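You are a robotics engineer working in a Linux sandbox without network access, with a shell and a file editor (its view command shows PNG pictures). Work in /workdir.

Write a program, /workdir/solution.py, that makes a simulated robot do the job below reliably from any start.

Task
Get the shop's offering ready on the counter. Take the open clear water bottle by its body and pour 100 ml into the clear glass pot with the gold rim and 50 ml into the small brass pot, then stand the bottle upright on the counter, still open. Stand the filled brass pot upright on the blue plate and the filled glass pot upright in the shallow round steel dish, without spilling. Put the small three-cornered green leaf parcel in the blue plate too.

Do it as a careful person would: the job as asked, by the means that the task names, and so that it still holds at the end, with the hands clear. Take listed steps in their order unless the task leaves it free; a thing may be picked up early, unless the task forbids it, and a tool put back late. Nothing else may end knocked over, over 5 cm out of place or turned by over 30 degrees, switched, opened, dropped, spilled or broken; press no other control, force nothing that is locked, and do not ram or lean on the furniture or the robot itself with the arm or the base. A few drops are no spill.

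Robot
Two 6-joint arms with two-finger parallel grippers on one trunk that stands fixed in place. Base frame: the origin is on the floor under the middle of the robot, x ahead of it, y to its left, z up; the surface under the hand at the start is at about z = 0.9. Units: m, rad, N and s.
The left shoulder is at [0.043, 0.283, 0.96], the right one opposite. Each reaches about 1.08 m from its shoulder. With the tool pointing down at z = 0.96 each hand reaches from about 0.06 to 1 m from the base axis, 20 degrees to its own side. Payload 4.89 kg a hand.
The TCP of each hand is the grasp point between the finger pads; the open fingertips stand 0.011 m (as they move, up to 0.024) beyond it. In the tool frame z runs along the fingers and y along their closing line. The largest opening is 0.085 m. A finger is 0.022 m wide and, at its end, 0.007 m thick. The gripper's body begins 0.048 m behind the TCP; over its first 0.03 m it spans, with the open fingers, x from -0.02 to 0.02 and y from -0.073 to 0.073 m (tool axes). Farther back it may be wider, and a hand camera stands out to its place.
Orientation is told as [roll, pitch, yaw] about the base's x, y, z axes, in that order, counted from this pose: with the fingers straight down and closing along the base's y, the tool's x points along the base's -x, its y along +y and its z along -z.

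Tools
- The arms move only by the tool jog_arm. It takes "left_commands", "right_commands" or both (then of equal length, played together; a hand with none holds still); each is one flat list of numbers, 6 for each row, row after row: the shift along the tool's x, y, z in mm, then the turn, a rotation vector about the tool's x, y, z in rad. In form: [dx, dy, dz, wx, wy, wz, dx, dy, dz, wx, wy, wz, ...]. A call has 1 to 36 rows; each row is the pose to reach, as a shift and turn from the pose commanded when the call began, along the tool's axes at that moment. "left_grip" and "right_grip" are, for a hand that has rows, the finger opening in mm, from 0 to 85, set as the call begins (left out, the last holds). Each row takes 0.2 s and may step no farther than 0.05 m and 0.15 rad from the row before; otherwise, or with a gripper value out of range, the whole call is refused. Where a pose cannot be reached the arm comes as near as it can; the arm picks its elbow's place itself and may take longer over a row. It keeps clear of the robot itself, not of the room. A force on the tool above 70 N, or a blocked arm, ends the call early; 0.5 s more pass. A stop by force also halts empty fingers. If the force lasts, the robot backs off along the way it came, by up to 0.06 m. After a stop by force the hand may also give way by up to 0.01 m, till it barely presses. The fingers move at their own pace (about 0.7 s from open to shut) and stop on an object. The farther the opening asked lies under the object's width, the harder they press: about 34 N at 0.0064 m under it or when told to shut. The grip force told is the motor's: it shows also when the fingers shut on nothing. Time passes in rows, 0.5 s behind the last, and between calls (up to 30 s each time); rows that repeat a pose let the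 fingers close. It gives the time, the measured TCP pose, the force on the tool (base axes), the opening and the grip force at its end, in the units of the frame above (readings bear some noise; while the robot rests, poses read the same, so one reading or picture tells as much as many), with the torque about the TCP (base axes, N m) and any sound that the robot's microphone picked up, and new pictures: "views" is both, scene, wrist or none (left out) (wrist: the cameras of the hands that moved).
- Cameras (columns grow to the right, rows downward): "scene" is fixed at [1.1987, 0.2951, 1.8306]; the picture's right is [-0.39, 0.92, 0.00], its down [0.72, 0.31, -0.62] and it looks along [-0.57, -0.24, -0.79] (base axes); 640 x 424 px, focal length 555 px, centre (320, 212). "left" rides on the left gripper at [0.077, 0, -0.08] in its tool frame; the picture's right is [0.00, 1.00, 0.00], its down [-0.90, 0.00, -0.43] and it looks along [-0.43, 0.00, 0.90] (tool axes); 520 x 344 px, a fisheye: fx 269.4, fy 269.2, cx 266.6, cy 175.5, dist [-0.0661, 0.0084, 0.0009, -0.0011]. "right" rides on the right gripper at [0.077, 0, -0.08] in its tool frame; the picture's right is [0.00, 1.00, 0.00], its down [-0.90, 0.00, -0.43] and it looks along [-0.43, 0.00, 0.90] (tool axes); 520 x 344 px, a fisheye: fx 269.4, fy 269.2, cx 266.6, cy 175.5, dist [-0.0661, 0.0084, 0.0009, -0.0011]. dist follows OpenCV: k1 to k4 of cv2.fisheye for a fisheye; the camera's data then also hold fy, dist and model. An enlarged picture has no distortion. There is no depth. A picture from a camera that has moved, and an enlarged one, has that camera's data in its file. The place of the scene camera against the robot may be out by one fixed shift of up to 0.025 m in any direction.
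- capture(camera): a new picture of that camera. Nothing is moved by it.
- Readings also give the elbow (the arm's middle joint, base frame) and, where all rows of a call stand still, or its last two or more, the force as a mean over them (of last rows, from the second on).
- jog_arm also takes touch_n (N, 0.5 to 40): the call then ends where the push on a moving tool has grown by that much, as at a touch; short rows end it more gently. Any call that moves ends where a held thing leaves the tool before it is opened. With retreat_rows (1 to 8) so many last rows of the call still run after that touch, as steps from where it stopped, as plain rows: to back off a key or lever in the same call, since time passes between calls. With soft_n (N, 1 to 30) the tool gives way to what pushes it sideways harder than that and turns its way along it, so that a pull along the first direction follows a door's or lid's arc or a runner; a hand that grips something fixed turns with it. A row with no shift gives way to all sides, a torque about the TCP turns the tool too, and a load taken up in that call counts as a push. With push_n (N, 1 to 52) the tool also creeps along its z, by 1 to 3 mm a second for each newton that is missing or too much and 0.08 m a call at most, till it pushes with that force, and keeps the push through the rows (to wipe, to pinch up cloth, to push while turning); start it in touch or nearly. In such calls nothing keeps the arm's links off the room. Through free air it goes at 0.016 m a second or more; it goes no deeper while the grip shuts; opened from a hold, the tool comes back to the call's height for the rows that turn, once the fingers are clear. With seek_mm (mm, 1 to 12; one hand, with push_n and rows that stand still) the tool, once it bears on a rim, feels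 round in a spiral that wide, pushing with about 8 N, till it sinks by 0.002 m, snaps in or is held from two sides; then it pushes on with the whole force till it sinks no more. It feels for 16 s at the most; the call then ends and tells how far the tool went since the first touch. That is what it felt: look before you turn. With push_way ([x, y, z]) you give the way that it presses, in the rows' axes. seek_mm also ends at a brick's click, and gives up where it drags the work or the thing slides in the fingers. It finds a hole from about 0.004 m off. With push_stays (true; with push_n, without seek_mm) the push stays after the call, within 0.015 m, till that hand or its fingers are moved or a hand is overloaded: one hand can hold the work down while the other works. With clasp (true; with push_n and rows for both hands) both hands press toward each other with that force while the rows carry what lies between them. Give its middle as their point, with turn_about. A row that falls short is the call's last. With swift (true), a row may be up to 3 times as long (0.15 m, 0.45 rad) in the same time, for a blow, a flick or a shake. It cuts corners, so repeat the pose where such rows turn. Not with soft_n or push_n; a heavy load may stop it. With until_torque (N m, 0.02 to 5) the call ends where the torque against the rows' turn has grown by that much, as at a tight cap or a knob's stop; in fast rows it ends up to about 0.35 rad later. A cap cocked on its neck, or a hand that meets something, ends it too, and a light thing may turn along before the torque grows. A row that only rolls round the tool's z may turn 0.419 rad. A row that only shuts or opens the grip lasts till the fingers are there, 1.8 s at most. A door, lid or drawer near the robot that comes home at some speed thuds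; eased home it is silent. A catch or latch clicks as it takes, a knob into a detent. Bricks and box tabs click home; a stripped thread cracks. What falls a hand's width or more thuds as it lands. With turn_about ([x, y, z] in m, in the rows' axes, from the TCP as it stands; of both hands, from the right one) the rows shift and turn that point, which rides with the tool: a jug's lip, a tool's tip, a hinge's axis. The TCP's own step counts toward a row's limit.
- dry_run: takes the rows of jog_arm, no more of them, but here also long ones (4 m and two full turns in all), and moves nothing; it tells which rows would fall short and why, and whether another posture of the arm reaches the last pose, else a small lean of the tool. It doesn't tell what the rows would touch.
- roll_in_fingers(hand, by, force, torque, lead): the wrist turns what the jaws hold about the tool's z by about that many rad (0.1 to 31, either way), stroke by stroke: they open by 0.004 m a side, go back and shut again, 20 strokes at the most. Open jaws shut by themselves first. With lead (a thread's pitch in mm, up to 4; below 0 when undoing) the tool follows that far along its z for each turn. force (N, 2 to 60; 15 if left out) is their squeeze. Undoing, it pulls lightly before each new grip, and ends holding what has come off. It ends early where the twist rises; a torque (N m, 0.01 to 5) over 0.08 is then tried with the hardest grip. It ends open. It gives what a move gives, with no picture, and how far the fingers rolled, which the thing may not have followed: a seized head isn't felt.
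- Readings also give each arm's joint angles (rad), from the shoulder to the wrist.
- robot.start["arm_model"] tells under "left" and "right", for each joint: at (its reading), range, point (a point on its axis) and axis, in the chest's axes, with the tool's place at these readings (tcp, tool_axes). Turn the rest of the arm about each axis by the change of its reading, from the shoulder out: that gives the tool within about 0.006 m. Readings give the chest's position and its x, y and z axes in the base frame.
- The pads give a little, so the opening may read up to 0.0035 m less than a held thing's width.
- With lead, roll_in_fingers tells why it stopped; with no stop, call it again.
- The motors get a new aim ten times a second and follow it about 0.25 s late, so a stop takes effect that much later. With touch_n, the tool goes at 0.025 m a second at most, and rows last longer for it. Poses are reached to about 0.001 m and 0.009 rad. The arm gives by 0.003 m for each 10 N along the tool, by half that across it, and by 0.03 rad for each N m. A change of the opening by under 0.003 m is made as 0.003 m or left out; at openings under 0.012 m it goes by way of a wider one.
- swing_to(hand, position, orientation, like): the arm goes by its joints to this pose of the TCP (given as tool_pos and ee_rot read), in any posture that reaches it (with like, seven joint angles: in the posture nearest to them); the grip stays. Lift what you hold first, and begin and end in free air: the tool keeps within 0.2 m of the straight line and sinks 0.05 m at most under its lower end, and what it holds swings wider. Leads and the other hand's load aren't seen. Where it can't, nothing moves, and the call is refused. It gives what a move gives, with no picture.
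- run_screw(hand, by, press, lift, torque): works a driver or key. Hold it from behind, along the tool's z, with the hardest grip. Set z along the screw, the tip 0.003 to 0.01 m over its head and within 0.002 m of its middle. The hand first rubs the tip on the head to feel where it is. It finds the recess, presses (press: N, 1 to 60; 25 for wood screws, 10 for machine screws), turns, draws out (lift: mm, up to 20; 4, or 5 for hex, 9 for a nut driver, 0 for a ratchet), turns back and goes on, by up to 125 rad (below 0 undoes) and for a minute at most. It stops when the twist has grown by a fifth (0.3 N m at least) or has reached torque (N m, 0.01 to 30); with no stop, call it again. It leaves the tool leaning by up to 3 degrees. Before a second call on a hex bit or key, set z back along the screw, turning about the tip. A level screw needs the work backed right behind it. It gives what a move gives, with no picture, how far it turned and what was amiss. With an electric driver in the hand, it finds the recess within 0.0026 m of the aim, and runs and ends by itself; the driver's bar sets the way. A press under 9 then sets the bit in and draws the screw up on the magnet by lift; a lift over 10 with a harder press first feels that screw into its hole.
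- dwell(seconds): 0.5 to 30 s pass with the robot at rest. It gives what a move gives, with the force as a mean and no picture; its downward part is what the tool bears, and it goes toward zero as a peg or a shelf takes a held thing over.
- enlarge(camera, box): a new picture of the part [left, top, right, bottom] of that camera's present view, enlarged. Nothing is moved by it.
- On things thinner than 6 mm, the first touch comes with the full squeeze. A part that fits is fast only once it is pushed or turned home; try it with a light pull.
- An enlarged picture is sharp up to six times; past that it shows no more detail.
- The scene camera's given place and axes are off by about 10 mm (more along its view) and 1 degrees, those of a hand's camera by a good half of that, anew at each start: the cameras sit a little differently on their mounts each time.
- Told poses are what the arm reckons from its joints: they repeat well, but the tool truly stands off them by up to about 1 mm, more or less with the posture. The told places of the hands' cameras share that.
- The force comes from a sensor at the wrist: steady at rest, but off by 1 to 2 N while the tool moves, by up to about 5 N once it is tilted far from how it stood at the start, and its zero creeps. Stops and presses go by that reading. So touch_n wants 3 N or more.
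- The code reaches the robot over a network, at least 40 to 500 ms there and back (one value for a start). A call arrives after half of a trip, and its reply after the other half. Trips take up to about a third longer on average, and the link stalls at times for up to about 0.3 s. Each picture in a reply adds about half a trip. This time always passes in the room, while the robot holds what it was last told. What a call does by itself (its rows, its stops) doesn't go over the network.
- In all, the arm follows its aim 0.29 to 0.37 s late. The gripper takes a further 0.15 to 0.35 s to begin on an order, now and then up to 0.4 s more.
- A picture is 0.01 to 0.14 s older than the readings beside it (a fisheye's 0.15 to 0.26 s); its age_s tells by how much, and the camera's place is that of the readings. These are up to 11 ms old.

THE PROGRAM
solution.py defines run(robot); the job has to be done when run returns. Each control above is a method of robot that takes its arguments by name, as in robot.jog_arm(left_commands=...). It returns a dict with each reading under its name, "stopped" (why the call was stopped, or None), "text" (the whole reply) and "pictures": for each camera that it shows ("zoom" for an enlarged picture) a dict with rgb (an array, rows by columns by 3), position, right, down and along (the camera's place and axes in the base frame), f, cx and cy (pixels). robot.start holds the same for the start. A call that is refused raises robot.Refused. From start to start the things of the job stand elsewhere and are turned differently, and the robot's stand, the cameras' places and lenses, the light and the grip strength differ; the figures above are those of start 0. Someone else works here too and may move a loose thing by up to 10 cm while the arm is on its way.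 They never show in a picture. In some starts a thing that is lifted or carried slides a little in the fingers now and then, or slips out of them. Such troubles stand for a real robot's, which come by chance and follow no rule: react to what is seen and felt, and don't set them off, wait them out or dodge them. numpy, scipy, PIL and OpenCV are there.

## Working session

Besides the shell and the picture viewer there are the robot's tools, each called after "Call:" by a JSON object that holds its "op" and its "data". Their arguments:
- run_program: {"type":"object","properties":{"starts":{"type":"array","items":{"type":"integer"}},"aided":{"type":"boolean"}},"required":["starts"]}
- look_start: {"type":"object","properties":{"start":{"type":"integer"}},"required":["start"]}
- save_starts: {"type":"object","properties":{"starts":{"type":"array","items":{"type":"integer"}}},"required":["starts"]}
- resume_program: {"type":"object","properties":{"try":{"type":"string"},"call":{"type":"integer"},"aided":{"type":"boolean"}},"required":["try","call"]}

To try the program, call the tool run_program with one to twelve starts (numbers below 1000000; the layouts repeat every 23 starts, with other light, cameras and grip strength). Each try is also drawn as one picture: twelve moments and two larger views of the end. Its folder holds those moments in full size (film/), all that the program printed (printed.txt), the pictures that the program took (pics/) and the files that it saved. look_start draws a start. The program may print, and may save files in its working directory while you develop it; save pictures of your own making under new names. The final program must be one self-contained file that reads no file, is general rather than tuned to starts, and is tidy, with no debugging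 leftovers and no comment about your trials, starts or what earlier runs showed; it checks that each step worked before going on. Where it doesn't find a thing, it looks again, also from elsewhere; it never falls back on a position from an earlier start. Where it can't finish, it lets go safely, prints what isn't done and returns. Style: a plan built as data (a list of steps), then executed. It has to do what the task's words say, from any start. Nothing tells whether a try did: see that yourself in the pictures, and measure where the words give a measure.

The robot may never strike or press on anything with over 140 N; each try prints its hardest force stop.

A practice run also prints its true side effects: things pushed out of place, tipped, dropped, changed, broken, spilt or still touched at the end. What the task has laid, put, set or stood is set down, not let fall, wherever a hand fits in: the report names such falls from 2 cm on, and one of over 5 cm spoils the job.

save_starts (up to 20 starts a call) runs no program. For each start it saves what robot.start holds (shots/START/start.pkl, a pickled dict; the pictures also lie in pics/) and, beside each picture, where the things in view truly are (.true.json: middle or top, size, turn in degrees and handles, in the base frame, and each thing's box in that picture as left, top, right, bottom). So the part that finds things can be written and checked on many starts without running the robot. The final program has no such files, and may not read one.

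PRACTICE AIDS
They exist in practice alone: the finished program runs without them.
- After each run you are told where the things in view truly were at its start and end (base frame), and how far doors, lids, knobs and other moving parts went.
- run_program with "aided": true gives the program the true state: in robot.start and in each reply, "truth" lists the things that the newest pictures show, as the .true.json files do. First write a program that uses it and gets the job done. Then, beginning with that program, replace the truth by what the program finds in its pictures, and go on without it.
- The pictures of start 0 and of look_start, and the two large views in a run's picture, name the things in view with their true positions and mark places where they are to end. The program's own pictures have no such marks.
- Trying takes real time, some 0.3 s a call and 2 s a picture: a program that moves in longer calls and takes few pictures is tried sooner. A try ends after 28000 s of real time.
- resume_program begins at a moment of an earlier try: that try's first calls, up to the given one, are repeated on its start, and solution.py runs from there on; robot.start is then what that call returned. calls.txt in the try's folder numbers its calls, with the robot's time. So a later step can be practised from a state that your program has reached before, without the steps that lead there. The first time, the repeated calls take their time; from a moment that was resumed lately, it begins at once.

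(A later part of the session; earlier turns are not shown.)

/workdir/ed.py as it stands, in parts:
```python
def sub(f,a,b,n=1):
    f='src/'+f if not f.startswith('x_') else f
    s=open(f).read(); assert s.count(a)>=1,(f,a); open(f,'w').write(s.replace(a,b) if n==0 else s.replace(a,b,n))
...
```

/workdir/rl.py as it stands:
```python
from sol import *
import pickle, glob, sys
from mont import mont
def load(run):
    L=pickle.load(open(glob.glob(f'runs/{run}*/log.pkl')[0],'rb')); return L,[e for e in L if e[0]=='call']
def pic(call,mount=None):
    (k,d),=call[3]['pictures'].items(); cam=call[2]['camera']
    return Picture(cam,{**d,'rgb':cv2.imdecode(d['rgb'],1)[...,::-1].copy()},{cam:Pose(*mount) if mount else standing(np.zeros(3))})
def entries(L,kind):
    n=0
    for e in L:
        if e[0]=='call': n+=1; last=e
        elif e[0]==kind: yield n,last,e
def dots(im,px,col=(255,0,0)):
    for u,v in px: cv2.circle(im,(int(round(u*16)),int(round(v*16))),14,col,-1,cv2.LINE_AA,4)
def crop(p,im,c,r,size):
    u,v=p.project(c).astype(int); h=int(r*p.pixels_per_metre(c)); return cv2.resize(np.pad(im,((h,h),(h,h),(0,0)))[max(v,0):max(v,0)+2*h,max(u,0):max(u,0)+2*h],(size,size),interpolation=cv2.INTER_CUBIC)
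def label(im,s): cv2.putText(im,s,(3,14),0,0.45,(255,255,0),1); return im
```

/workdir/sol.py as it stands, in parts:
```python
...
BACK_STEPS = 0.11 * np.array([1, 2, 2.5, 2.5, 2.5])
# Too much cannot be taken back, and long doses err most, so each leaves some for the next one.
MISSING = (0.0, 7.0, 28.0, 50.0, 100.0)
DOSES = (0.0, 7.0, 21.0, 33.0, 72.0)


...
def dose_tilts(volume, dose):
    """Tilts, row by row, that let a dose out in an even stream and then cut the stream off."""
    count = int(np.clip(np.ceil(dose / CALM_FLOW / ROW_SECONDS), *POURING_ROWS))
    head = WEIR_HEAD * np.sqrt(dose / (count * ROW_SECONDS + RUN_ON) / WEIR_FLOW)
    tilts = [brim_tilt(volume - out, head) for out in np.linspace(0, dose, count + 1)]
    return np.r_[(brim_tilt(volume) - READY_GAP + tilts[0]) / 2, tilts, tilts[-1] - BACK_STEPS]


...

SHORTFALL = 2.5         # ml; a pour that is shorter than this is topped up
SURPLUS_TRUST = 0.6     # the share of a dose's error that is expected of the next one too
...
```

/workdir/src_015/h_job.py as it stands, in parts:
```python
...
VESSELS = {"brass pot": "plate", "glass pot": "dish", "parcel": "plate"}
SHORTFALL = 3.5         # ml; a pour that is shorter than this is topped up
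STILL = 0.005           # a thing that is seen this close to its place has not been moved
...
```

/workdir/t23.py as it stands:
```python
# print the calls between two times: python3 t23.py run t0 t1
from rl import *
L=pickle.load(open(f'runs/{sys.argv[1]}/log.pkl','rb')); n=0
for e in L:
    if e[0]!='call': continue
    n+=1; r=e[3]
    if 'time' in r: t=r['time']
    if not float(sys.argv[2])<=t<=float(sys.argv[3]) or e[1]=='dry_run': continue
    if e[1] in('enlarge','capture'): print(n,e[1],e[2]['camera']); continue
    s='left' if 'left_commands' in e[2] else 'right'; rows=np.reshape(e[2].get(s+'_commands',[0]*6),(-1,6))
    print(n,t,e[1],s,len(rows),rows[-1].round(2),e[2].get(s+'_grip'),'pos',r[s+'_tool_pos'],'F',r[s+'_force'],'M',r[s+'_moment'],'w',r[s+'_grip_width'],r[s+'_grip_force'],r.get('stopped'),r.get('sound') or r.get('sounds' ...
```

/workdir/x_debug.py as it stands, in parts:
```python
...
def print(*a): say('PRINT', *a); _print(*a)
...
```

```bash
cd /workdir; cp -r src src_030; cp solution.py final_030.py; python3 - <<'E'
from ed import *
sub('e_water.py','''# Too much cannot be taken back, and long doses err most, so each leaves some for the next one.
MISSING = (0.0, 7.0, 28.0, 50.0, 100.0)
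DOSES = (0.0, 7.0, 21.0, 33.0, 72.0)
''','''# Too much cannot be taken back. Long doses err most, so they leave some for the next one, and
# short ones are trimmed for what runs on.
MISSING = (0.0, 7.0, 19.0, 28.0, 50.0, 100.0)
DOSES = (0.0, 5.0, 17.0, 21.0, 33.0, 72.0)
''')
sub('h_job.py','SHORTFALL = 2.5 ','SHORTFALL = 3.5 ')
E
diff -r src_030 src; sh dev.sh; python3 - <<'E'
import sol,numpy as np
for d in (2.5,3.5,5,17): print(d,np.degrees(sol.dose_tilts(380,d)).round(1))
E
```

```text
diff -r src_030/e_water.py src/e_water.py
21,23c21,24
< # Too much cannot be taken back, and long doses err most, so each leaves some for the next one.
< MISSING = (0.0, 7.0, 28.0, 50.0, 100.0)
< DOSES = (0.0, 7.0, 21.0, 33.0, 72.0)
---
> # Too much cannot be taken back. Long doses err most, so they leave some for the next one, and
> # short ones are trimmed for what runs on.
> MISSING = (0.0, 7.0, 19.0, 28.0, 50.0, 100.0)
> DOSES = (0.0, 5.0, 17.0, 21.0, 33.0, 72.0)
diff -r src_030/h_job.py src/h_job.py
7c7
< SHORTFALL = 2.5         # ml; a pour that is shorter than this is topped up
---
> SHORTFALL = 3.5         # ml; a pour that is shorter than this is topped up
2.5 [85.2 87.3 87.3 87.3 87.3 87.3 87.3 81.  74.7 71.6 71.6 71.6]
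3.5 [85.3 87.4 87.4 87.4 87.4 87.4 87.4 81.1 74.8 71.7 71.7 71.7]
5 [85.4 87.5 87.5 87.6 87.6 87.6 87.6 81.3 75.  71.9 71.9 71.9]
17 [85.6 88.1 88.1 88.2 88.2 88.3 88.3 88.4 88.5 82.2 75.9 72.7 72.7 72.7]
```

Call:
{"op": "run_program", "data": {"starts": [1105,1106,1107,1108,1109,1110,1111,1112,1113,1114,1115,1116]}}

```text
start 1105: the program ran to its end; ended at 363 s after 316 calls; force stops 0; side effects: none; picture: runs/031_start1105/film.png
truly, at the start (base frame, m): water bottle middle [0.494, -0.121, 1.041], turned 88.0 degrees; glass pot middle [0.491, -0.231, 0.934], turned -35.0 degrees; brass pot middle [0.599, 0.112, 0.93], turned 82.0 degrees; counter top top [0.773, 0.001, 0.9], turned -90.0 degrees; blue plate middle [0.62, 0.364, 0.913], turned -163.0 degrees; parts dish middle [0.607, -0.424, 0.911], turned 74.0 degrees; leaf parcel middle [0.706, 0.123, 0.91], turned 8.0 degrees
truly, at the end (base frame, m): water bottle middle [0.652, -0.133, 1.041], turned 148.0 degrees; glass pot middle [0.607, -0.425, 0.938], turned -65.0 degrees; brass pot middle [0.602, 0.395, 0.934], turned 112.0 degrees; counter top top [0.773, 0.001, 0.9], turned -90.0 degrees; blue plate middle [0.62, 0.364, 0.913], turned -163.0 degrees; parts dish middle [0.607, -0.424, 0.911], turned 74.0 degrees; leaf parcel middle [0.624, 0.32, 0.916], turned -14.0 degrees
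truly, parts that move: bronze reel bail turns from 0 (shut) to 118 (open) degrees: -0 at the start, -0 to -0 on the way, -0 at the end; bronze reel rotor turns from 0 (shut) to 360 (open) degrees: -0 at the start, -0 to -0 on the way, -0 at the end; small silver reel bail turns from 0 (shut) to 118 (open) degrees: -0 at the start, -0 to -0 on the way, -0 at the end; large silver reel bail turns from 0 (shut) to 118 (open) degrees: -0 at the start, -0 to -0 on the way, -0 at the end; large silver reel rotor turns from 0 (shut) to 360 (open) degrees: 0 at the start, 0 to 0 on the way, 0 at the end; small silver reel rotor turns from 0 (shut) to 360 (open) degrees: -0 at the start, -0 to -0 on the way, -0 at the end; medium silver reel rotor turns from 0 (shut) to 360 (open) degrees: -0 at the start, -0 to -0 on the way, -0 at the end; medium silver reel crank turns from 0 (shut) to 360 (open) degrees: -0 at the start, -0 to -0 on the way, -0 at the end
Poured 101 ml into the glass pot
Poured 51 ml into the brass pot
The bottle holds 149 ml less than before
Done

start 1106: the program ran to its end; ended at 384 s after 322 calls; force stops 0; side effects: none; picture: runs/031_start1106/film.png
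truly, at the start (base frame, m): water bottle middle [0.543, -0.002, 1.041], turned 173.0 degrees; glass pot middle [0.533, -0.242, 0.934], turned -41.0 degrees; brass pot middle [0.753, 0.095, 0.93], turned 36.0 degrees; counter top top [0.773, 0.0, 0.9], turned -90.0 degrees; blue plate middle [0.559, 0.374, 0.913], turned 3.0 degrees; parts dish middle [0.623, -0.421, 0.911], turned 71.0 degrees; leaf parcel middle [0.459, 0.134, 0.91], turned -122.0 degrees
truly, at the end (base frame, m): water bottle middle [0.581, -0.036, 1.041], turned -175.0 degrees; glass pot middle [0.621, -0.42, 0.938], turned -54.0 degrees; brass pot middle [0.577, 0.406, 0.934], turned 31.0 degrees; counter top top [0.773, 0.0, 0.9], turned -90.0 degrees; blue plate middle [0.559, 0.374, 0.913], turned 3.0 degrees; parts dish middle [0.623, -0.421, 0.911], turned 71.0 degrees; leaf parcel middle [0.539, 0.341, 0.914], turned -53.0 degrees
truly, parts that move: bronze reel bail turns from 0 (shut) to 118 (open) degrees: -0 at the start, -0 to -0 on the way, -0 at the end; bronze reel rotor turns from 0 (shut) to 360 (open) degrees: -0 at the start, -0 to -0 on the way, -0 at the end; small silver reel bail turns from 0 (shut) to 118 (open) degrees: -0 at the start, -0 to -0 on the way, -0 at the end; small silver reel rotor turns from 0 (shut) to 360 (open) degrees: -0 at the start, -0 to -0 on the way, -0 at the end; large silver reel bail turns from 0 (shut) to 118 (open) degrees: -0 at the start, -0 to -0 on the way, -0 at the end; medium silver reel rotor turns from 0 (shut) to 360 (open) degrees: -0 at the start, -0 to -0 on the way, -0 at the end; small silver reel crank turns from 0 (shut) to 360 (open) degrees: -0 at the start, -0 to -0 on the way, -0 at the end; small silver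 reel grip turns from 0 (shut) to 360 (open) degrees: 0 at the start, 0 to 0 on the way, 0 at the end
Poured 99 ml into the glass pot
Poured 47 ml into the brass pot
The bottle holds 140 ml less than before
Done

start 1107: the program ran to its end; ended at 339 s after 321 calls; force stops 0; side effects: leaf parcel was let fall 2 cm into its place; picture: runs/031_start1107/film.png
truly, at the start (base frame, m): water bottle middle [0.552, -0.114, 1.041], turned -130.0 degrees; glass pot middle [0.632, -0.298, 0.934], turned -61.0 degrees; brass pot middle [0.495, 0.079, 0.93], turned -51.0 degrees; counter top top [0.823, 0.05, 0.9], turned -90.0 degrees; blue plate middle [0.573, 0.516, 0.913], turned 94.0 degrees; parts dish middle [0.632, -0.461, 0.911], turned 49.0 degrees; leaf parcel middle [0.751, 0.199, 0.91], turned -77.0 degrees
truly, at the end (base frame, m): water bottle middle [0.677, -0.032, 1.041], turned -72.0 degrees; glass pot middle [0.632, -0.462, 0.938], turned -77.0 degrees; brass pot middle [0.556, 0.547, 0.934], turned -36.0 degrees; counter top top [0.823, 0.05, 0.9], turned -90.0 degrees; blue plate middle [0.573, 0.516, 0.913], turned 94.0 degrees; parts dish middle [0.632, -0.461, 0.911], turned 49.0 degrees; leaf parcel middle [0.577, 0.487, 0.914], turned -11.0 degrees
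truly, parts that move: large silver reel bail turns from 0 (shut) to 118 (open) degrees: -0 at the start, -0 to -0 on the way, -0 at the end; large silver reel rotor turns from 0 (shut) to 360 (open) degrees: 0 at the start, 0 to 0 on the way, 0 at the end; small silver reel rotor turns from 0 (shut) to 360 (open) degrees: -0 at the start, -0 to -0 on the way, -0 at the end; small silver reel crank turns from 0 (shut) to 360 (open) degrees: -0 at the start, -0 to -0 on the way, -0 at the end; small silver reel grip turns from 0 (shut) to 360 (open) degrees: 0 at the start, 0 to 0 on the way, 0 at the end; bronze reel rotor turns from 0 (shut) to 360 (open) degrees: -0 at the start, -0 to -0 on the way, -0 at the end; bronze reel bail turns from 0 (shut) to 118 (open) degrees: -0 at the start, -0 to -0 on the way, -0 at the end; bronze reel grip turns from 0 (shut) to 360 (open) degrees: 0 at the start, 0 to 0 on the way, 0 at the end
Poured 100 ml into the glass pot
Poured 51 ml into the brass pot
The bottle holds 151 ml less than before
put the parcel in the plate: the parcel has slipped out of the fingers
Done

start 1108: the program ran to its end; ended at 440 s after 316 calls; force stops 0; side effects: none; picture: runs/031_start1108/film.png
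truly, at the start (base frame, m): water bottle middle [0.626, -0.056, 1.041], turned -102.0 degrees; glass pot middle [0.619, -0.241, 0.934], turned -140.0 degrees; brass pot middle [0.682, 0.168, 0.93], turned -157.0 degrees; counter top top [0.823, 0.05, 0.9], turned -90.0 degrees; blue plate middle [0.611, 0.571, 0.913], turned 66.0 degrees; parts dish middle [0.635, -0.52, 0.911], turned -58.0 degrees; leaf parcel middle [0.502, 0.282, 0.91], turned 131.0 degrees
truly, at the end (base frame, m): water bottle middle [0.606, -0.032, 1.041], turned -72.0 degrees; glass pot middle [0.634, -0.522, 0.938], turned -170.0 degrees; brass pot middle [0.628, 0.599, 0.934], turned -128.0 degrees; counter top top [0.823, 0.05, 0.9], turned -90.0 degrees; blue plate middle [0.611, 0.571, 0.913], turned 66.0 degrees; parts dish middle [0.635, -0.52, 0.911], turned -58.0 degrees; leaf parcel middle [0.598, 0.541, 0.917], turned -148.0 degrees
truly, parts that move: large silver reel bail turns from 0 (shut) to 118 (open) degrees: -0 at the start, -0 to -0 on the way, -0 at the end; large silver reel rotor turns from 0 (shut) to 360 (open) degrees: 0 at the start, 0 to 0 on the way, 0 at the end; small silver reel rotor turns from 0 (shut) to 360 (open) degrees: -0 at the start, -0 to -0 on the way, -0 at the end; small silver reel bail turns from 0 (shut) to 118 (open) degrees: -0 at the start, -0 to -0 on the way, -0 at the end; small silver reel crank turns from 0 (shut) to 360 (open) degrees: -0 at the start, -0 to -0 on the way, -0 at the end; small silver reel grip turns from 0 (shut) to 360 (open) degrees: 0 at the start, 0 to 0 on the way, 0 at the end; medium silver reel rotor turns from 0 (shut) to 360 (open) degrees: -0 at the start, -0 to -0 on the way, -0 at the end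; medium silver reel crank turns from 0 (shut) to 360 (open) degrees: -0 at the start, -0 to -0 on the way, -0 at the end
Poured 97 ml into the glass pot
Poured 54 ml into the brass pot
The bottle holds 148 ml less than before
Done

start 1109: the program ran to its end; ended at 432 s after 351 calls; force stops 0; side effects: none; picture: runs/031_start1109/film.png
truly, at the start (base frame, m): water bottle middle [0.562, -0.026, 1.041], turned 93.0 degrees; glass pot middle [0.596, -0.141, 0.934], turned -150.0 degrees; brass pot middle [0.684, 0.163, 0.93], turned -9.0 degrees; counter top top [0.823, 0.1, 0.9], turned -90.0 degrees; blue plate middle [0.662, 0.4, 0.913], turned 116.0 degrees; parts dish middle [0.64, -0.316, 0.911], turned 167.0 degrees; leaf parcel middle [0.552, 0.106, 0.91], turned -143.0 degrees
truly, at the end (base frame, m): water bottle middle [0.723, -0.058, 1.041], turned 87.0 degrees; glass pot middle [0.64, -0.318, 0.938], turned 168.0 degrees; brass pot middle [0.661, 0.434, 0.934], turned 4.0 degrees; counter top top [0.823, 0.1, 0.9], turned -90.0 degrees; blue plate middle [0.662, 0.4, 0.913], turned 116.0 degrees; parts dish middle [0.64, -0.316, 0.911], turned 167.0 degrees; leaf parcel middle [0.645, 0.376, 0.916], turned -132.0 degrees
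truly, parts that move: large silver reel bail turns from 0 (shut) to 118 (open) degrees: -0 at the start, -0 to -0 on the way, -0 at the end; large silver reel rotor turns from 0 (shut) to 360 (open) degrees: 0 at the start, 0 to 0 on the way, 0 at the end; medium silver reel rotor turns from 0 (shut) to 360 (open) degrees: -0 at the start, -0 to -0 on the way, -0 at the end; small silver reel rotor turns from 0 (shut) to 360 (open) degrees: -0 at the start, -0 to -0 on the way, -0 at the end; medium silver reel crank turns from 0 (shut) to 360 (open) degrees: -0 at the start, -0 to -0 on the way, -0 at the end; medium silver reel anti-reverse switch turns from -22 (shut) to 22 (open) degrees: -22 at the start, -22 to -22 on the way, -22 at the end; small silver reel crank turns from 0 (shut) to 360 (open) degrees: -0 at the start, -0 to -0 on the way, -0 at the end; small silver reel bail turns from 0 (shut) to 118 (open) degrees: -0 at the start, -0 to -0 on the way, -0 at the end
Poured 98 ml into the glass pot
Poured 48 ml into the brass pot
The bottle holds 149 ml less than before
Done

start 1110: the program ran to its end; ended at 465 s after 302 calls; force stops 0; side effects: none; picture: runs/031_start1110/film.png
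truly, at the start (base frame, m): water bottle middle [0.682, -0.088, 1.041], turned -32.0 degrees; glass pot middle [0.686, -0.226, 0.934], turned 160.0 degrees; brass pot middle [0.651, 0.077, 0.93], turned 113.0 degrees; counter top top [0.823, 0.051, 0.9], turned -90.0 degrees; blue plate middle [0.681, 0.415, 0.913], turned 120.0 degrees; parts dish middle [0.619, -0.575, 0.911], turned 106.0 degrees; leaf parcel middle [0.507, 0.161, 0.91], turned -82.0 degrees
truly, at the end (base frame, m): water bottle middle [0.627, -0.086, 1.041], turned 16.0 degrees; glass pot middle [0.618, -0.573, 0.938], turned 131.0 degrees; brass pot middle [0.7, 0.447, 0.934], turned 143.0 degrees; counter top top [0.823, 0.051, 0.9], turned -90.0 degrees; blue plate middle [0.681, 0.415, 0.913], turned 119.0 degrees; parts dish middle [0.619, -0.575, 0.911], turned 106.0 degrees; leaf parcel middle [0.646, 0.389, 0.916], turned -72.0 degrees
truly, parts that move: large silver reel bail turns from 0 (shut) to 118 (open) degrees: -0 at the start, -0 to -0 on the way, -0 at the end; large silver reel rotor turns from 0 (shut) to 360 (open) degrees: 0 at the start, 0 to 0 on the way, 0 at the end; medium silver reel rotor turns from 0 (shut) to 360 (open) degrees: -0 at the start, -0 to -0 on the way, -0 at the end; medium silver reel crank turns from 0 (shut) to 360 (open) degrees: -0 at the start, -0 to -0 on the way, -0 at the end; small silver reel rotor turns from 0 (shut) to 360 (open) degrees: -0 at the start, -0 to -0 on the way, -0 at the end; small silver reel crank turns from 0 (shut) to 360 (open) degrees: -0 at the start, -0 to -0 on the way, -0 at the end; small silver reel bail turns from 0 (shut) to 118 (open) degrees: -0 at the start, -0 to -0 on the way, -0 at the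 end; small silver reel grip turns from 0 (shut) to 360 (open) degrees: 0 at the start, 0 to 0 on the way, 0 at the end
Poured 98 ml into the glass pot
Poured 51 ml into the brass pot
The bottle holds 147 ml less than before
Done

start 1111: the program ran to its end; ended at 361 s after 314 calls; force stops 0; side effects: none; picture: runs/031_start1111/film.png
truly, at the start (base frame, m): water bottle middle [0.614, -0.035, 1.041], turned 31.0 degrees; glass pot middle [0.643, -0.185, 0.934], turned 12.0 degrees; brass pot middle [0.757, 0.189, 0.93], turned 174.0 degrees; counter top top [0.823, 0.051, 0.9], turned -90.0 degrees; blue plate middle [0.6, 0.567, 0.913], turned -119.0 degrees; parts dish middle [0.582, -0.383, 0.911], turned -22.0 degrees; leaf parcel middle [0.595, 0.354, 0.91], turned 17.0 degrees
truly, at the end (base frame, m): water bottle middle [0.603, 0.036, 1.041], turned 43.0 degrees; glass pot middle [0.583, -0.384, 0.938], turned -1.0 degrees; brass pot middle [0.599, 0.603, 0.934], turned -171.0 degrees; counter top top [0.823, 0.051, 0.9], turned -90.0 degrees; blue plate middle [0.6, 0.567, 0.913], turned -119.0 degrees; parts dish middle [0.582, -0.383, 0.911], turned -22.0 degrees; leaf parcel middle [0.6, 0.529, 0.914], turned -23.0 degrees
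truly, parts that move: large silver reel bail turns from 0 (shut) to 118 (open) degrees: -0 at the start, -0 to -0 on the way, -0 at the end; medium silver reel rotor turns from 0 (shut) to 360 (open) degrees: -0 at the start, -0 to -0 on the way, -0 at the end; large silver reel rotor turns from 0 (shut) to 360 (open) degrees: 0 at the start, 0 to 0 on the way, 0 at the end; small silver reel rotor turns from 0 (shut) to 360 (open) degrees: -0 at the start, -0 to -0 on the way, -0 at the end; medium silver reel crank turns from 0 (shut) to 360 (open) degrees: -0 at the start, -0 to -0 on the way, -0 at the end; small silver reel crank turns from 0 (shut) to 360 (open) degrees: -0 at the start, -0 to -0 on the way, -0 at the end; small silver reel bail turns from 0 (shut) to 118 (open) degrees: -0 at the start, -0 to -0 on the way, -0 at the end; bronze reel rotor turns from 0 (shut) to 360 (open) degrees: -0 at the start, -0 to -0 on the way, -0 at the end
Poured 100 ml into the glass pot
Poured 51 ml into the brass pot
The bottle holds 151 ml less than before
Done

start 1112: the program ran to its end; ended at 625 s after 413 calls; force stops 0; side effects: blue plate was pushed out of place; picture: runs/031_start1112/film.png
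truly, at the start (base frame, m): water bottle middle [0.51, -0.036, 1.041], turned 40.0 degrees; glass pot middle [0.48, -0.206, 0.934], turned -166.0 degrees; brass pot middle [0.671, 0.139, 0.93], turned 135.0 degrees; counter top top [0.773, 0.05, 0.9], turned -90.0 degrees; blue plate middle [0.544, 0.408, 0.913], turned 137.0 degrees; parts dish middle [0.611, -0.238, 0.911], turned 1.0 degrees; leaf parcel middle [0.468, 0.112, 0.91], turned -76.0 degrees
truly, at the end (base frame, m): water bottle middle [0.629, -0.061, 1.041], turned 27.0 degrees; glass pot middle [0.61, -0.238, 0.938], turned 178.0 degrees; brass pot middle [0.528, 0.438, 0.934], turned 163.0 degrees; counter top top [0.773, 0.05, 0.9], turned -90.0 degrees; blue plate middle [0.567, 0.462, 0.913], turned 134.0 degrees; parts dish middle [0.611, -0.238, 0.911], turned 1.0 degrees; leaf parcel middle [0.584, 0.472, 0.915], turned 4.0 degrees
truly, parts that move: small silver reel rotor turns from 0 (shut) to 360 (open) degrees: -0 at the start, -0 to -0 on the way, -0 at the end; small silver reel bail turns from 0 (shut) to 118 (open) degrees: -0 at the start, -0 to -0 on the way, -0 at the end; bronze reel bail turns from 0 (shut) to 118 (open) degrees: -0 at the start, -0 to -0 on the way, -0 at the end; large silver reel bail turns from 0 (shut) to 118 (open) degrees: -0 at the start, -0 to -0 on the way, -0 at the end; large silver reel rotor turns from 0 (shut) to 360 (open) degrees: 0 at the start, 0 to 0 on the way, 0 at the end; medium silver reel rotor turns from 0 (shut) to 360 (open) degrees: -0 at the start, -0 to -0 on the way, -0 at the end; medium silver reel crank turns from 0 (shut) to 360 (open) degrees: -0 at the start, -0 to -0 on the way, -0 at the end; medium silver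 reel bail turns from 0 (shut) to 118 (open) degrees: -0 at the start, -0 to -0 on the way, -0 at the end
Poured 97 ml into the glass pot
Poured 53 ml into the brass pot
The bottle holds 154 ml less than before
put the parcel in the plate: the plate is not to be found
Done

start 1113: the program ran to its end; ended at 489 s after 353 calls; force stops 0; side effects: none; picture: runs/031_start1113/film.png
truly, at the start (base frame, m): water bottle middle [0.699, 0.015, 1.041], turned 23.0 degrees; glass pot middle [0.701, -0.126, 0.934], turned -38.0 degrees; brass pot middle [0.549, 0.032, 0.93], turned -117.0 degrees; counter top top [0.873, 0.1, 0.9], turned -90.0 degrees; blue plate middle [0.618, 0.628, 0.913], turned 114.0 degrees; parts dish middle [0.593, -0.445, 0.911], turned 0.0 degrees; leaf parcel middle [0.65, 0.22, 0.91], turned -32.0 degrees
truly, at the end (base frame, m): water bottle middle [0.772, 0.083, 1.041], turned 33.0 degrees; glass pot middle [0.592, -0.447, 0.938], turned -69.0 degrees; brass pot middle [0.617, 0.664, 0.934], turned -43.0 degrees; counter top top [0.873, 0.1, 0.9], turned -90.0 degrees; blue plate middle [0.618, 0.628, 0.913], turned 114.0 degrees; parts dish middle [0.593, -0.445, 0.911], turned 0.0 degrees; leaf parcel middle [0.618, 0.588, 0.914], turned -25.0 degrees
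truly, parts that move: large silver reel bail turns from 0 (shut) to 118 (open) degrees: -0 at the start, -0 to -0 on the way, -0 at the end; large silver reel rotor turns from 0 (shut) to 360 (open) degrees: 0 at the start, 0 to 0 on the way, 0 at the end; medium silver reel rotor turns from 0 (shut) to 360 (open) degrees: -0 at the start, -0 to -0 on the way, -0 at the end; medium silver reel bail turns from 0 (shut) to 118 (open) degrees: -0 at the start, -0 to -0 on the way, -0 at the end; small silver reel rotor turns from 0 (shut) to 360 (open) degrees: -0 at the start, -0 to -0 on the way, -0 at the end; small silver reel crank turns from 0 (shut) to 360 (open) degrees: -0 at the start, -0 to -0 on the way, -0 at the end; bronze reel rotor turns from 0 (shut) to 360 (open) degrees: -0 at the start, -0 to -0 on the way, -0 at the end; bronze reel crank turns from 0 (shut) to 360 (open) degrees: -0 at the start, -0 to -0 on the way, -0 at the end
Poured 97 ml into the glass pot
Poured 50 ml into the brass pot
The bottle holds 151 ml less than before
Done

start 1114: the program ran to its end; ended at 497 s after 306 calls; force stops 0; side effects: none; picture: runs/031_start1114/film.png
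truly, at the start (base frame, m): water bottle middle [0.618, -0.071, 1.041], turned -150.0 degrees; glass pot middle [0.685, -0.242, 0.934], turned 156.0 degrees; brass pot middle [0.47, 0.004, 0.93], turned -132.0 degrees; counter top top [0.773, 0.1, 0.9], turned -90.0 degrees; blue plate middle [0.566, 0.622, 0.913], turned 160.0 degrees; parts dish middle [0.532, -0.448, 0.911], turned -85.0 degrees; leaf parcel middle [0.435, 0.141, 0.91], turned -93.0 degrees; bottle cap middle [0.72, 0.0, 0.908], turned -90.0 degrees
truly, at the end (base frame, m): water bottle middle [0.676, 0.085, 1.041], turned -133.0 degrees; glass pot middle [0.531, -0.448, 0.938], turned 141.0 degrees; brass pot middle [0.567, 0.658, 0.934], turned -57.0 degrees; counter top top [0.773, 0.1, 0.9], turned -90.0 degrees; blue plate middle [0.566, 0.622, 0.913], turned 160.0 degrees; parts dish middle [0.532, -0.448, 0.911], turned -85.0 degrees; leaf parcel middle [0.545, 0.581, 0.917], turned -42.0 degrees
truly, parts that move: small silver reel rotor turns from 0 (shut) to 360 (open) degrees: -0 at the start, -0 to -0 on the way, -0 at the end; small silver reel bail turns from 0 (shut) to 118 (open) degrees: -0 at the start, -0 to -0 on the way, -0 at the end; large silver reel bail turns from 0 (shut) to 118 (open) degrees: -0 at the start, -0 to -0 on the way, -0 at the end; large silver reel rotor turns from 0 (shut) to 360 (open) degrees: 0 at the start, 0 to 0 on the way, 0 at the end; medium silver reel rotor turns from 0 (shut) to 360 (open) degrees: -0 at the start, -0 to -0 on the way, -0 at the end; small silver reel crank turns from 0 (shut) to 360 (open) degrees: -0 at the start, -0 to -0 on the way, -0 at the end; small silver reel grip turns from 0 (shut) to 360 (open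) degrees: 0 at the start, 0 to 0 on the way, 0 at the end; bronze reel rotor turns from 0 (shut) to 360 (open) degrees: -0 at the start, -0 to -0 on the way, -0 at the end
Poured 102 ml into the glass pot
Poured 49 ml into the brass pot
The bottle holds 159 ml less than before
Done

start 1115: the program ran to its end; ended at 491 s after 318 calls; force stops 0; side effects: none; picture: runs/031_start1115/film.png
truly, at the start (base frame, m): water bottle middle [0.624, -0.099, 1.041], turned -126.0 degrees; glass pot middle [0.592, -0.35, 0.934], turned -180.0 degrees; brass pot middle [0.665, 0.031, 0.93], turned 58.0 degrees; counter top top [0.823, 0.0, 0.9], turned -90.0 degrees; blue plate middle [0.574, 0.41, 0.913], turned 90.0 degrees; parts dish middle [0.591, -0.639, 0.911], turned 101.0 degrees; leaf parcel middle [0.527, 0.113, 0.91], turned -161.0 degrees
truly, at the end (base frame, m): water bottle middle [0.58, -0.157, 1.041], turned -77.0 degrees; glass pot middle [0.589, -0.641, 0.938], turned 150.0 degrees; brass pot middle [0.573, 0.444, 0.934], turned 88.0 degrees; counter top top [0.823, 0.0, 0.9], turned -90.0 degrees; blue plate middle [0.574, 0.41, 0.913], turned 90.0 degrees; parts dish middle [0.591, -0.639, 0.911], turned 101.0 degrees; leaf parcel middle [0.558, 0.386, 0.916], turned -132.0 degrees
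truly, parts that move: large silver reel bail turns from 0 (shut) to 118 (open) degrees: -0 at the start, -0 to -0 on the way, -0 at the end; large silver reel rotor turns from 0 (shut) to 360 (open) degrees: 0 at the start, 0 to 0 on the way, 0 at the end; medium silver reel rotor turns from 0 (shut) to 360 (open) degrees: -0 at the start, -0 to -0 on the way, -0 at the end; medium silver reel crank turns from 0 (shut) to 360 (open) degrees: -0 at the start, -0 to -0 on the way, -0 at the end; small silver reel rotor turns from 0 (shut) to 360 (open) degrees: -0 at the start, -0 to -0 on the way, -0 at the end; small silver reel crank turns from 0 (shut) to 360 (open) degrees: -0 at the start, -0 to -0 on the way, -0 at the end; small silver reel anti-reverse switch turns from -22 (shut) to 22 (open) degrees: -22 at the start, -22 to -22 on the way, -22 at the end; small silver reel bail turns from 0 (shut) to 118 (open) degrees: -0 at the start, -0 to -0 on the way, -0 at the end
Poured 102 ml into the glass pot
Poured 54 ml into the brass pot
The bottle holds 153 ml less than before
Done

start 1116: the program ran to its end; ended at 337 s after 320 calls; force stops 0; side effects: none; picture: runs/031_start1116/film.png
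truly, at the start (base frame, m): water bottle middle [0.521, -0.069, 1.041], turned -72.0 degrees; glass pot middle [0.502, -0.246, 0.934], turned -159.0 degrees; brass pot middle [0.467, 0.075, 0.93], turned -71.0 degrees; counter top top [0.773, 0.051, 0.9], turned -90.0 degrees; blue plate middle [0.624, 0.32, 0.913], turned -80.0 degrees; parts dish middle [0.606, -0.511, 0.911], turned -135.0 degrees; leaf parcel middle [0.578, 0.034, 0.91], turned -2.0 degrees; bottle cap middle [0.72, -0.05, 0.908], turned -90.0 degrees
truly, at the end (base frame, m): water bottle middle [0.677, -0.157, 1.041], turned -119.0 degrees; glass pot middle [0.605, -0.512, 0.938], turned 170.0 degrees; brass pot middle [0.625, 0.355, 0.934], turned -26.0 degrees; counter top top [0.773, 0.051, 0.9], turned -90.0 degrees; blue plate middle [0.624, 0.32, 0.913], turned -80.0 degrees; parts dish middle [0.606, -0.511, 0.911], turned -135.0 degrees; leaf parcel middle [0.607, 0.283, 0.914], turned -41.0 degrees
truly, parts that move: small silver reel rotor turns from 0 (shut) to 360 (open) degrees: -0 at the start, -0 to -0 on the way, -0 at the end; bronze reel bail turns from 0 (shut) to 118 (open) degrees: -0 at the start, -0 to -0 on the way, -0 at the end; large silver reel bail turns from 0 (shut) to 118 (open) degrees: -0 at the start, -0 to -0 on the way, -0 at the end; large silver reel rotor turns from 0 (shut) to 360 (open) degrees: 0 at the start, 0 to 0 on the way, 0 at the end; medium silver reel rotor turns from 0 (shut) to 360 (open) degrees: -0 at the start, -0 to -0 on the way, -0 at the end; small silver reel crank turns from 0 (shut) to 360 (open) degrees: -0 at the start, -0 to -0 on the way, -0 at the end; small silver reel bail turns from 0 (shut) to 118 (open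) degrees: -0 at the start, -0 to -0 on the way, -0 at the end; small silver reel grip turns from 0 (shut) to 360 (open) degrees: 0 at the start, 0 to 0 on the way, 0 at the end
Poured 97 ml into the glass pot
Poured 53 ml into the brass pot
The bottle holds 152 ml less than before
Done
```

```bash
cd /workdir; awk '/STEP stand the brass/{p=1} p' runs/031_start1112/log.txt | cut -c1-200
```

```text
 336.9 STEP stand the brass pot on the plate
 336.9   see brass pot scene q0.96 [0 0 0]  #216
 336.9   see brass pot right q0.85 [0 0 0]  #217
 336.9   see plate scene q1.00 [0 0 0]  #218
 346.1   route left [0.67 0.14 1.  ] (3, np.float64(1.028))
 354.1   see brass pot left q1.00 [0 0 0]  #224
 354.1   see brass pot right q0.85 [0 0 0]  #225
 363.8   lower False [0.6721 0.1395 0.9436]
 367.7 SEIZED left brass pot 0.0581 30.9
 367.7   see plate scene q0.81 [1 0 0]  #230
 367.7   see parcel right q0.74 [0 1 0]  #231
 367.7   see cap right q1.00 [0 0 0]  #232
 367.7   see bottle right q0.64 [0 1 0]  #233
 367.7   route left [0.61 0.26 0.95] (3, np.float64(0.953))
 377.3   lower True [0.6138 0.2629 0.9436]
 377.3 LANDED brass pot slide 0.6
 377.3   see plate scene q0.67 [0 0 0]  #237
 377.3   see plate left q0.58 [1 1 0]  #238
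 377.3   route left [0.54 0.44 0.99] (3, np.float64(0.987))
 386.8   lower True [0.544  0.4446 0.9478]
 386.8 LANDED brass pot slide 0.2
 386.8   see plate left q0.79 [1 0 0]  #242
 386.8   see plate scene q0.85 [0 0 0]  #243
 392.7   see brass pot left q0.98 [1 1 0]  #246
 392.7   see brass pot scene q0.98 [-1  1  0]  #247
 392.7   see plate left q0.94 [1 0 0]  #248
 392.7   see plate scene q0.90 [1 0 0]  #249
 392.7 STEP stand the glass pot in the dish
 392.7   see glass pot right q1.00 [0 0 0]  #250
 392.7   see glass pot scene q1.00 [0 0 0]  #251
 392.7   see dish scene q0.86 [0 0 0]  #252
 392.7   see dish right q0.84 [0 0 0]  #253
 392.7   route left [0.4  0.42 1.3 ] (3, np.float64(1.3))
 403.1   route right [ 0.48 -0.21  1.02] (3, np.float64(1.3))
 409.2   see glass pot right q1.00 [0 0 0]  #259
 409.2   see glass pot scene q0.98 [0 0 0]  #260
 418.7   lower False [ 0.4813 -0.2057  0.9708]
 422.8 SEIZED right glass pot 0.0636 29.1
 422.8   see dish left q0.77 [ 0 -1  0]  #265
 422.8   see bottle left q0.58 [1 0 0] GLIMPSE #266
 422.8   see bottle scene q0.98 [0 0 0]  #267
 422.8   route right [ 0.61 -0.24  1.01] (3, np.float64(1.009))
 432.2   lower True [ 0.6115 -0.2378  0.977 ]
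 432.2 LANDED glass pot slide 3.0
 432.2   see dish right q0.64 [-1  1  0]  #271
 432.2   see dish left q0.58 [0 3 0]  #272
 438.2   see glass pot right q1.00 [-1  0  0]  #275
 438.2   see glass pot left q0.97 [0 0 0]  #276
 438.2   see dish right q0.70 [0 0 0]  #277
 438.2   see dish left q0.61 [0 0 0]  #278
 438.2 STEP put the parcel in the plate
 438.2   see parcel left q0.96 [0 0 0]  #279
 438.2   see parcel scene q0.89 [0 0 0]  #280
 438.2   see plate left q1.00 [0 0 0]  #281
 438.2   see plate scene q1.00 [1 0 0]  #282
 438.2   route right [ 0.4  -0.42  1.3 ] (3, np.float64(1.3))
 450.6   route left [0.47 0.1  0.98] (3, np.float64(1.3))
 457.8   see parcel left q0.99 [0 0 0]  #288
 457.8   see parcel right q0.76 [0 1 0]  #289
 467.8   lower False [0.4697 0.1044 0.925 ]
 472.5 SEIZED left parcel 0.0363 27.8
 472.5   see plate scene q1.00 [1 0 0]  #294
 472.5   see bottle right q0.68 [0 0 0]  #295
 472.5   see brass pot scene q0.96 [0 0 0]  #296
 472.5   route left [0.5  0.24 0.94] (3, np.float64(0.944))
 480.0   see plate scene q1.00 [1 0 0]  #299
 480.0   see plate left q0.50 [0 1 0]  #300
 480.0   route left [0.53 0.36 0.97] (3, np.float64(0.968))
 488.2   lower True [0.5326 0.3612 0.9466]
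 488.2 LANDED parcel slide 17.6
 488.2   see plate left q0.06 [-6 12  6] REJECT #304
 488.2   see plate scene q0.19 [-8 20  9] REJECT #305
 488.2   see plate right q0.08 [-37 -46  41] REJECT #306
 488.2 UNSEEN plate
 488.2   see plate scene q0.08 [-12  16 -18] REJECT #310
 488.2   see plate left q0.21 [22 17 -4] REJECT #311
 488.2   see plate scene q0.12 [ 4  6 24] REJECT #312
 488.2   see plate left q0.04 [5 9 1] REJECT #313
 488.2   see plate right q0.08 [ -6 -70  23] REJECT #314
 488.2   see plate scene q0.06 [-11  10   1] REJECT #315
 488.2   see plate left q0.08 [ 4 -8 16] REJECT #316
 488.2 SEARCH ['plate'] missing ['plate']
 488.2   route right [0.34 0.21 1.19] (3, np.float64(1.3))
 504.5   see plate right q0.17 [10 12  3] REJECT #319
 504.5   see plate left q0.06 [ 1 21  2] REJECT #320
 504.5   see plate scene q0.19 [-24  34 -27] REJECT #321
 504.5 UNSEEN plate
 504.5   see plate right q0.12 [19 -3 -5] REJECT #325
 504.5   see plate scene q0.08 [-29  22 -30] REJECT #326
 504.5   see plate left q0.15 [14 17 -4] REJECT #327
 504.5   see plate scene q0.10 [-3  9  3] REJECT #328
 504.5   see plate right q0.06 [-22  42  -5] REJECT #329
 504.5   see plate left q0.04 [16 16 -5] REJECT #330
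 504.5   see plate scene q0.08 [ -64   32 -103] REJECT #331
 504.5   see plate left q0.06 [ -1 -17  18] REJECT #332
 504.5   see plate right q0.12 [-85 -75  43] REJECT #333
 504.5   see plate right q0.04 [-5  4 -4] REJECT #334
 504.5   see plate scene q0.02 [-21  24  -7] REJECT #335
 504.5   see plate left q0.00 [-28 -17  48] REJECT #336
 504.5 SEARCH ['plate'] missing ['plate']
 504.5   see plate right q0.10 [ 22  -1 -10] REJECT #340
 504.5   see plate scene q0.08 [-17  15 -16] REJECT #341
 504.5   see plate left q0.17 [14 16 -4] REJECT #342
 504.5   see plate right q0.10 [-12 -14   9] REJECT #343
 504.5   see plate scene q0.04 [-52  15 -60] REJECT #344
 504.5   see plate left q0.15 [ 81  59 -64] REJECT #345
 504.5   see plate scene q0.10 [-5  8  3] REJECT #346
 504.5   see plate right q0.04 [-11  16   2] REJECT #347
 504.5   see plate left q0.04 [16 12 -9] REJECT #348
 504.5   see plate right q0.10 [-45 -60  42] REJECT #349
 504.5   see plate scene q0.00 [-3  0  2] REJECT #350
 504.5 SEARCH ['plate'] missing ['plate']
 504.5 PRINT put the parcel in the plate: the plate is not to be found
 504.5   route left [0.5  0.24 0.96] (3, np.float64(0.992))
 537.8   lower True [0.5017 0.2359 0.9459]
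 537.8 LANDED parcel slide 3.3
 542.2   see parcel left q0.96 [-2 -2  0]  #357
 542.2   see parcel right q0.97 [-2 -3  0]  #358
 542.2   see plate right q1.00 [22 52  0]  #359
 542.2   see plate scene q1.00 [24 54  0]  #360
 542.2   route right [ 0.4  -0.42  1.3 ] (3, np.float64(1.3))
 553.5   route left [0.5  0.23 0.98] (3, np.float64(1.015))
 557.6   see parcel left q0.99 [0 0 0]  #366
 557.6   see parcel right q1.00 [0 0 0]  #367
 567.6   lower False [0.5001 0.2335 0.9253]
 572.5 SEIZED left parcel 0.0363 30.1
 572.5   see plate scene q1.00 [0 0 0]  #372
 572.5   see brass pot scene q0.98 [-16  -6   0]  #373
 572.5   route left [0.52 0.29 0.94] (3, np.float64(0.944))
 578.1   see plate scene q1.00 [0 0 0]  #376
 578.1   see plate left q0.46 [1 2 0]  #377
 578.1   route left [0.59 0.48 0.97] (4, np.float64(0.968))
 589.3   lower True [0.5942 0.4777 0.9396]
 589.3 LANDED parcel slide 10.6
 589.3   see plate left q0.79 [0 1 0]  #383
 589.3   see plate scene q0.83 [0 0 0]  #384
 595.3   see parcel left q0.86 [ 2 -4  0]  #387
 595.3   see parcel scene q0.76 [-2 -3  0]  #388
 595.3   see plate left q0.88 [0 1 0]  #389
 595.3   see plate scene q0.85 [1 0 0]  #390
 595.3 STEP clear the hands and check the offering
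 595.3   route left [0.4  0.42 1.3 ] (3, np.float64(1.3))
 604.8   see brass pot left q0.90 [0 0 0]  #394
 604.8   see brass pot scene q0.94 [0 0 0]  #395
 604.8   see plate left q0.98 [0 0 0]  #396
 604.8   see plate scene q1.00 [0 0 0]  #397
 610.7   see glass pot left q0.92 [1 0 0]  #400
 610.7   see glass pot scene q1.00 [0 0 0]  #401
 610.7   see dish left q0.65 [0 0 0]  #402
 610.7   see dish scene q0.74 [0 0 0]  #403
 616.6   see parcel left q0.84 [1 0 0]  #406
 616.6   see parcel scene q0.83 [-1  0  0]  #407
 616.6   see plate left q0.98 [-1  0  0]  #408
 616.6   see plate scene q1.00 [1 0 0]  #409
 616.6   see bottle right q0.72 [1 1 0]  #410
 616.6   see bottle left q0.62 [0 0 0]  #411
 624.7 PRINT Done
 624.7 REAL 1563 CPU 56 PICS 253
```

View /workdir/runs/031_start1112/film.png

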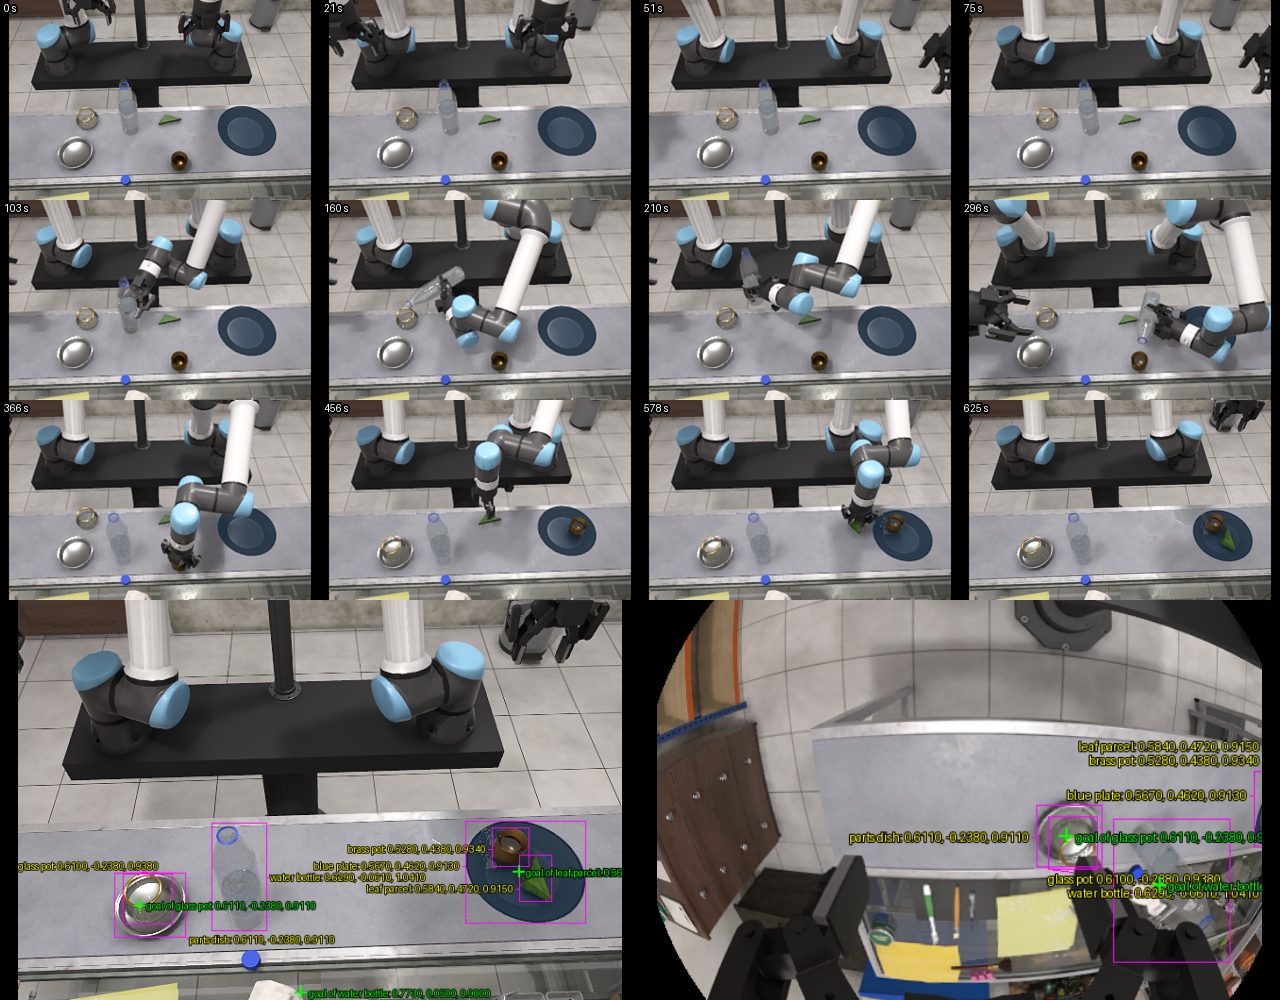

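```bash
cd /workdir; cat t17.py | head -30; python3 t23.py 031_start1112 470 506 | cut -c1-260; python3 t17.py 031_start1112 299 300 304 305 306 307 308 309
```

```text
from rl import *
L,C=load(sys.argv[1]); ims=[]
for n in map(int,sys.argv[2:]):
    p=pic(C[n-1]); ims.append(label(cv2.resize(p.rgb.astype(np.uint8),(int(330*p.rgb.shape[1]/p.rgb.shape[0]),330),interpolation=cv2.INTER_AREA),f'{n} {p.camera}'))
mont(ims,'view/a.png',4,1)
292 470.0 jog_arm left 4 [0. 0. 0. 0. 0. 0.] 0.0 pos [0.4705, 0.104, 0.9282] F [-1.4, 0.6, 9.1] M [0.02, 0.19, 0.01] w 0.0402 30.4 None  
293 472.5 jog_arm left 4 [ 6.00e-02  3.00e-02 -1.58e+01  1.00e-02 -0.00e+00  0.00e+00] None pos [0.4698, 0.1039, 0.94] F [-0.8, 0.0, 0.1] M [0.01, -0.12, 0.0] w 0.0363 27.8 None  
294 enlarge scene
295 enlarge right
296 enlarge scene
298 480.0 jog_arm left 13 [ 1.2438e+02  5.7240e+01 -4.1500e+00 -1.0000e-02 -0.0000e+00 -6.0000e-01] None pos [0.5027, 0.2372, 0.9452] F [-0.7, -0.5, 2.1] M [0.06, -0.04, 0.0] w 0.0335 29.9 None  
299 enlarge scene
300 enlarge left
302 486.6 jog_arm left 14 [ 66.88 107.64  -2.93  -0.    -0.    -0.  ] None pos [0.5317, 0.3605, 0.9486] F [-3.2, -2.6, 3.7] M [0.01, -0.16, 0.06] w 0.0335 28.9 None  
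303 488.2 jog_arm left 15 [ 1.00e-02  1.00e-02  3.46e+01  0.00e+00 -0.00e+00  0.00e+00] None pos [0.5326, 0.3612, 0.9466] F [-2.1, -1.6, 3.6] M [-0.04, -0.1, 0.07] w 0.0335 29.7 stopped in row 4 (left hand): the force on the tool changed by as much as was aske
304 enlarge left
305 enlarge scene
306 enlarge right
307 capture scene
308 capture left
309 capture right
310 enlarge scene
311 enlarge left
312 enlarge scene
313 enlarge left
314 enlarge right
315 enlarge scene
316 enlarge left
318 504.5 jog_arm right 23 [ 5.7610e+01  6.2619e+02  1.1386e+02 -2.8000e-01 -6.8000e-01 -7.5000e-01] None pos [0.3436, 0.2065, 1.1879] F [-0.5, 0.6, -1.2] M [0.02, -0.14, -0.03] w 0.0846 0.1 None  
319 enlarge right
320 enlarge left
321 enlarge scene
322 capture scene
323 capture left
324 capture right
325 enlarge right
326 enlarge scene
327 enlarge left
328 enlarge scene
329 enlarge right
330 enlarge left
331 enlarge scene
332 enlarge left
333 enlarge right
334 enlarge right
335 enlarge scene
336 enlarge left
337 capture scene
338 capture left
339 capture right
340 enlarge right
341 enlarge scene
342 enlarge left
343 enlarge right
344 enlarge scene
345 enlarge left
346 enlarge scene
347 enlarge right
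348 enlarge left
349 enlarge right
350 enlarge scene
```

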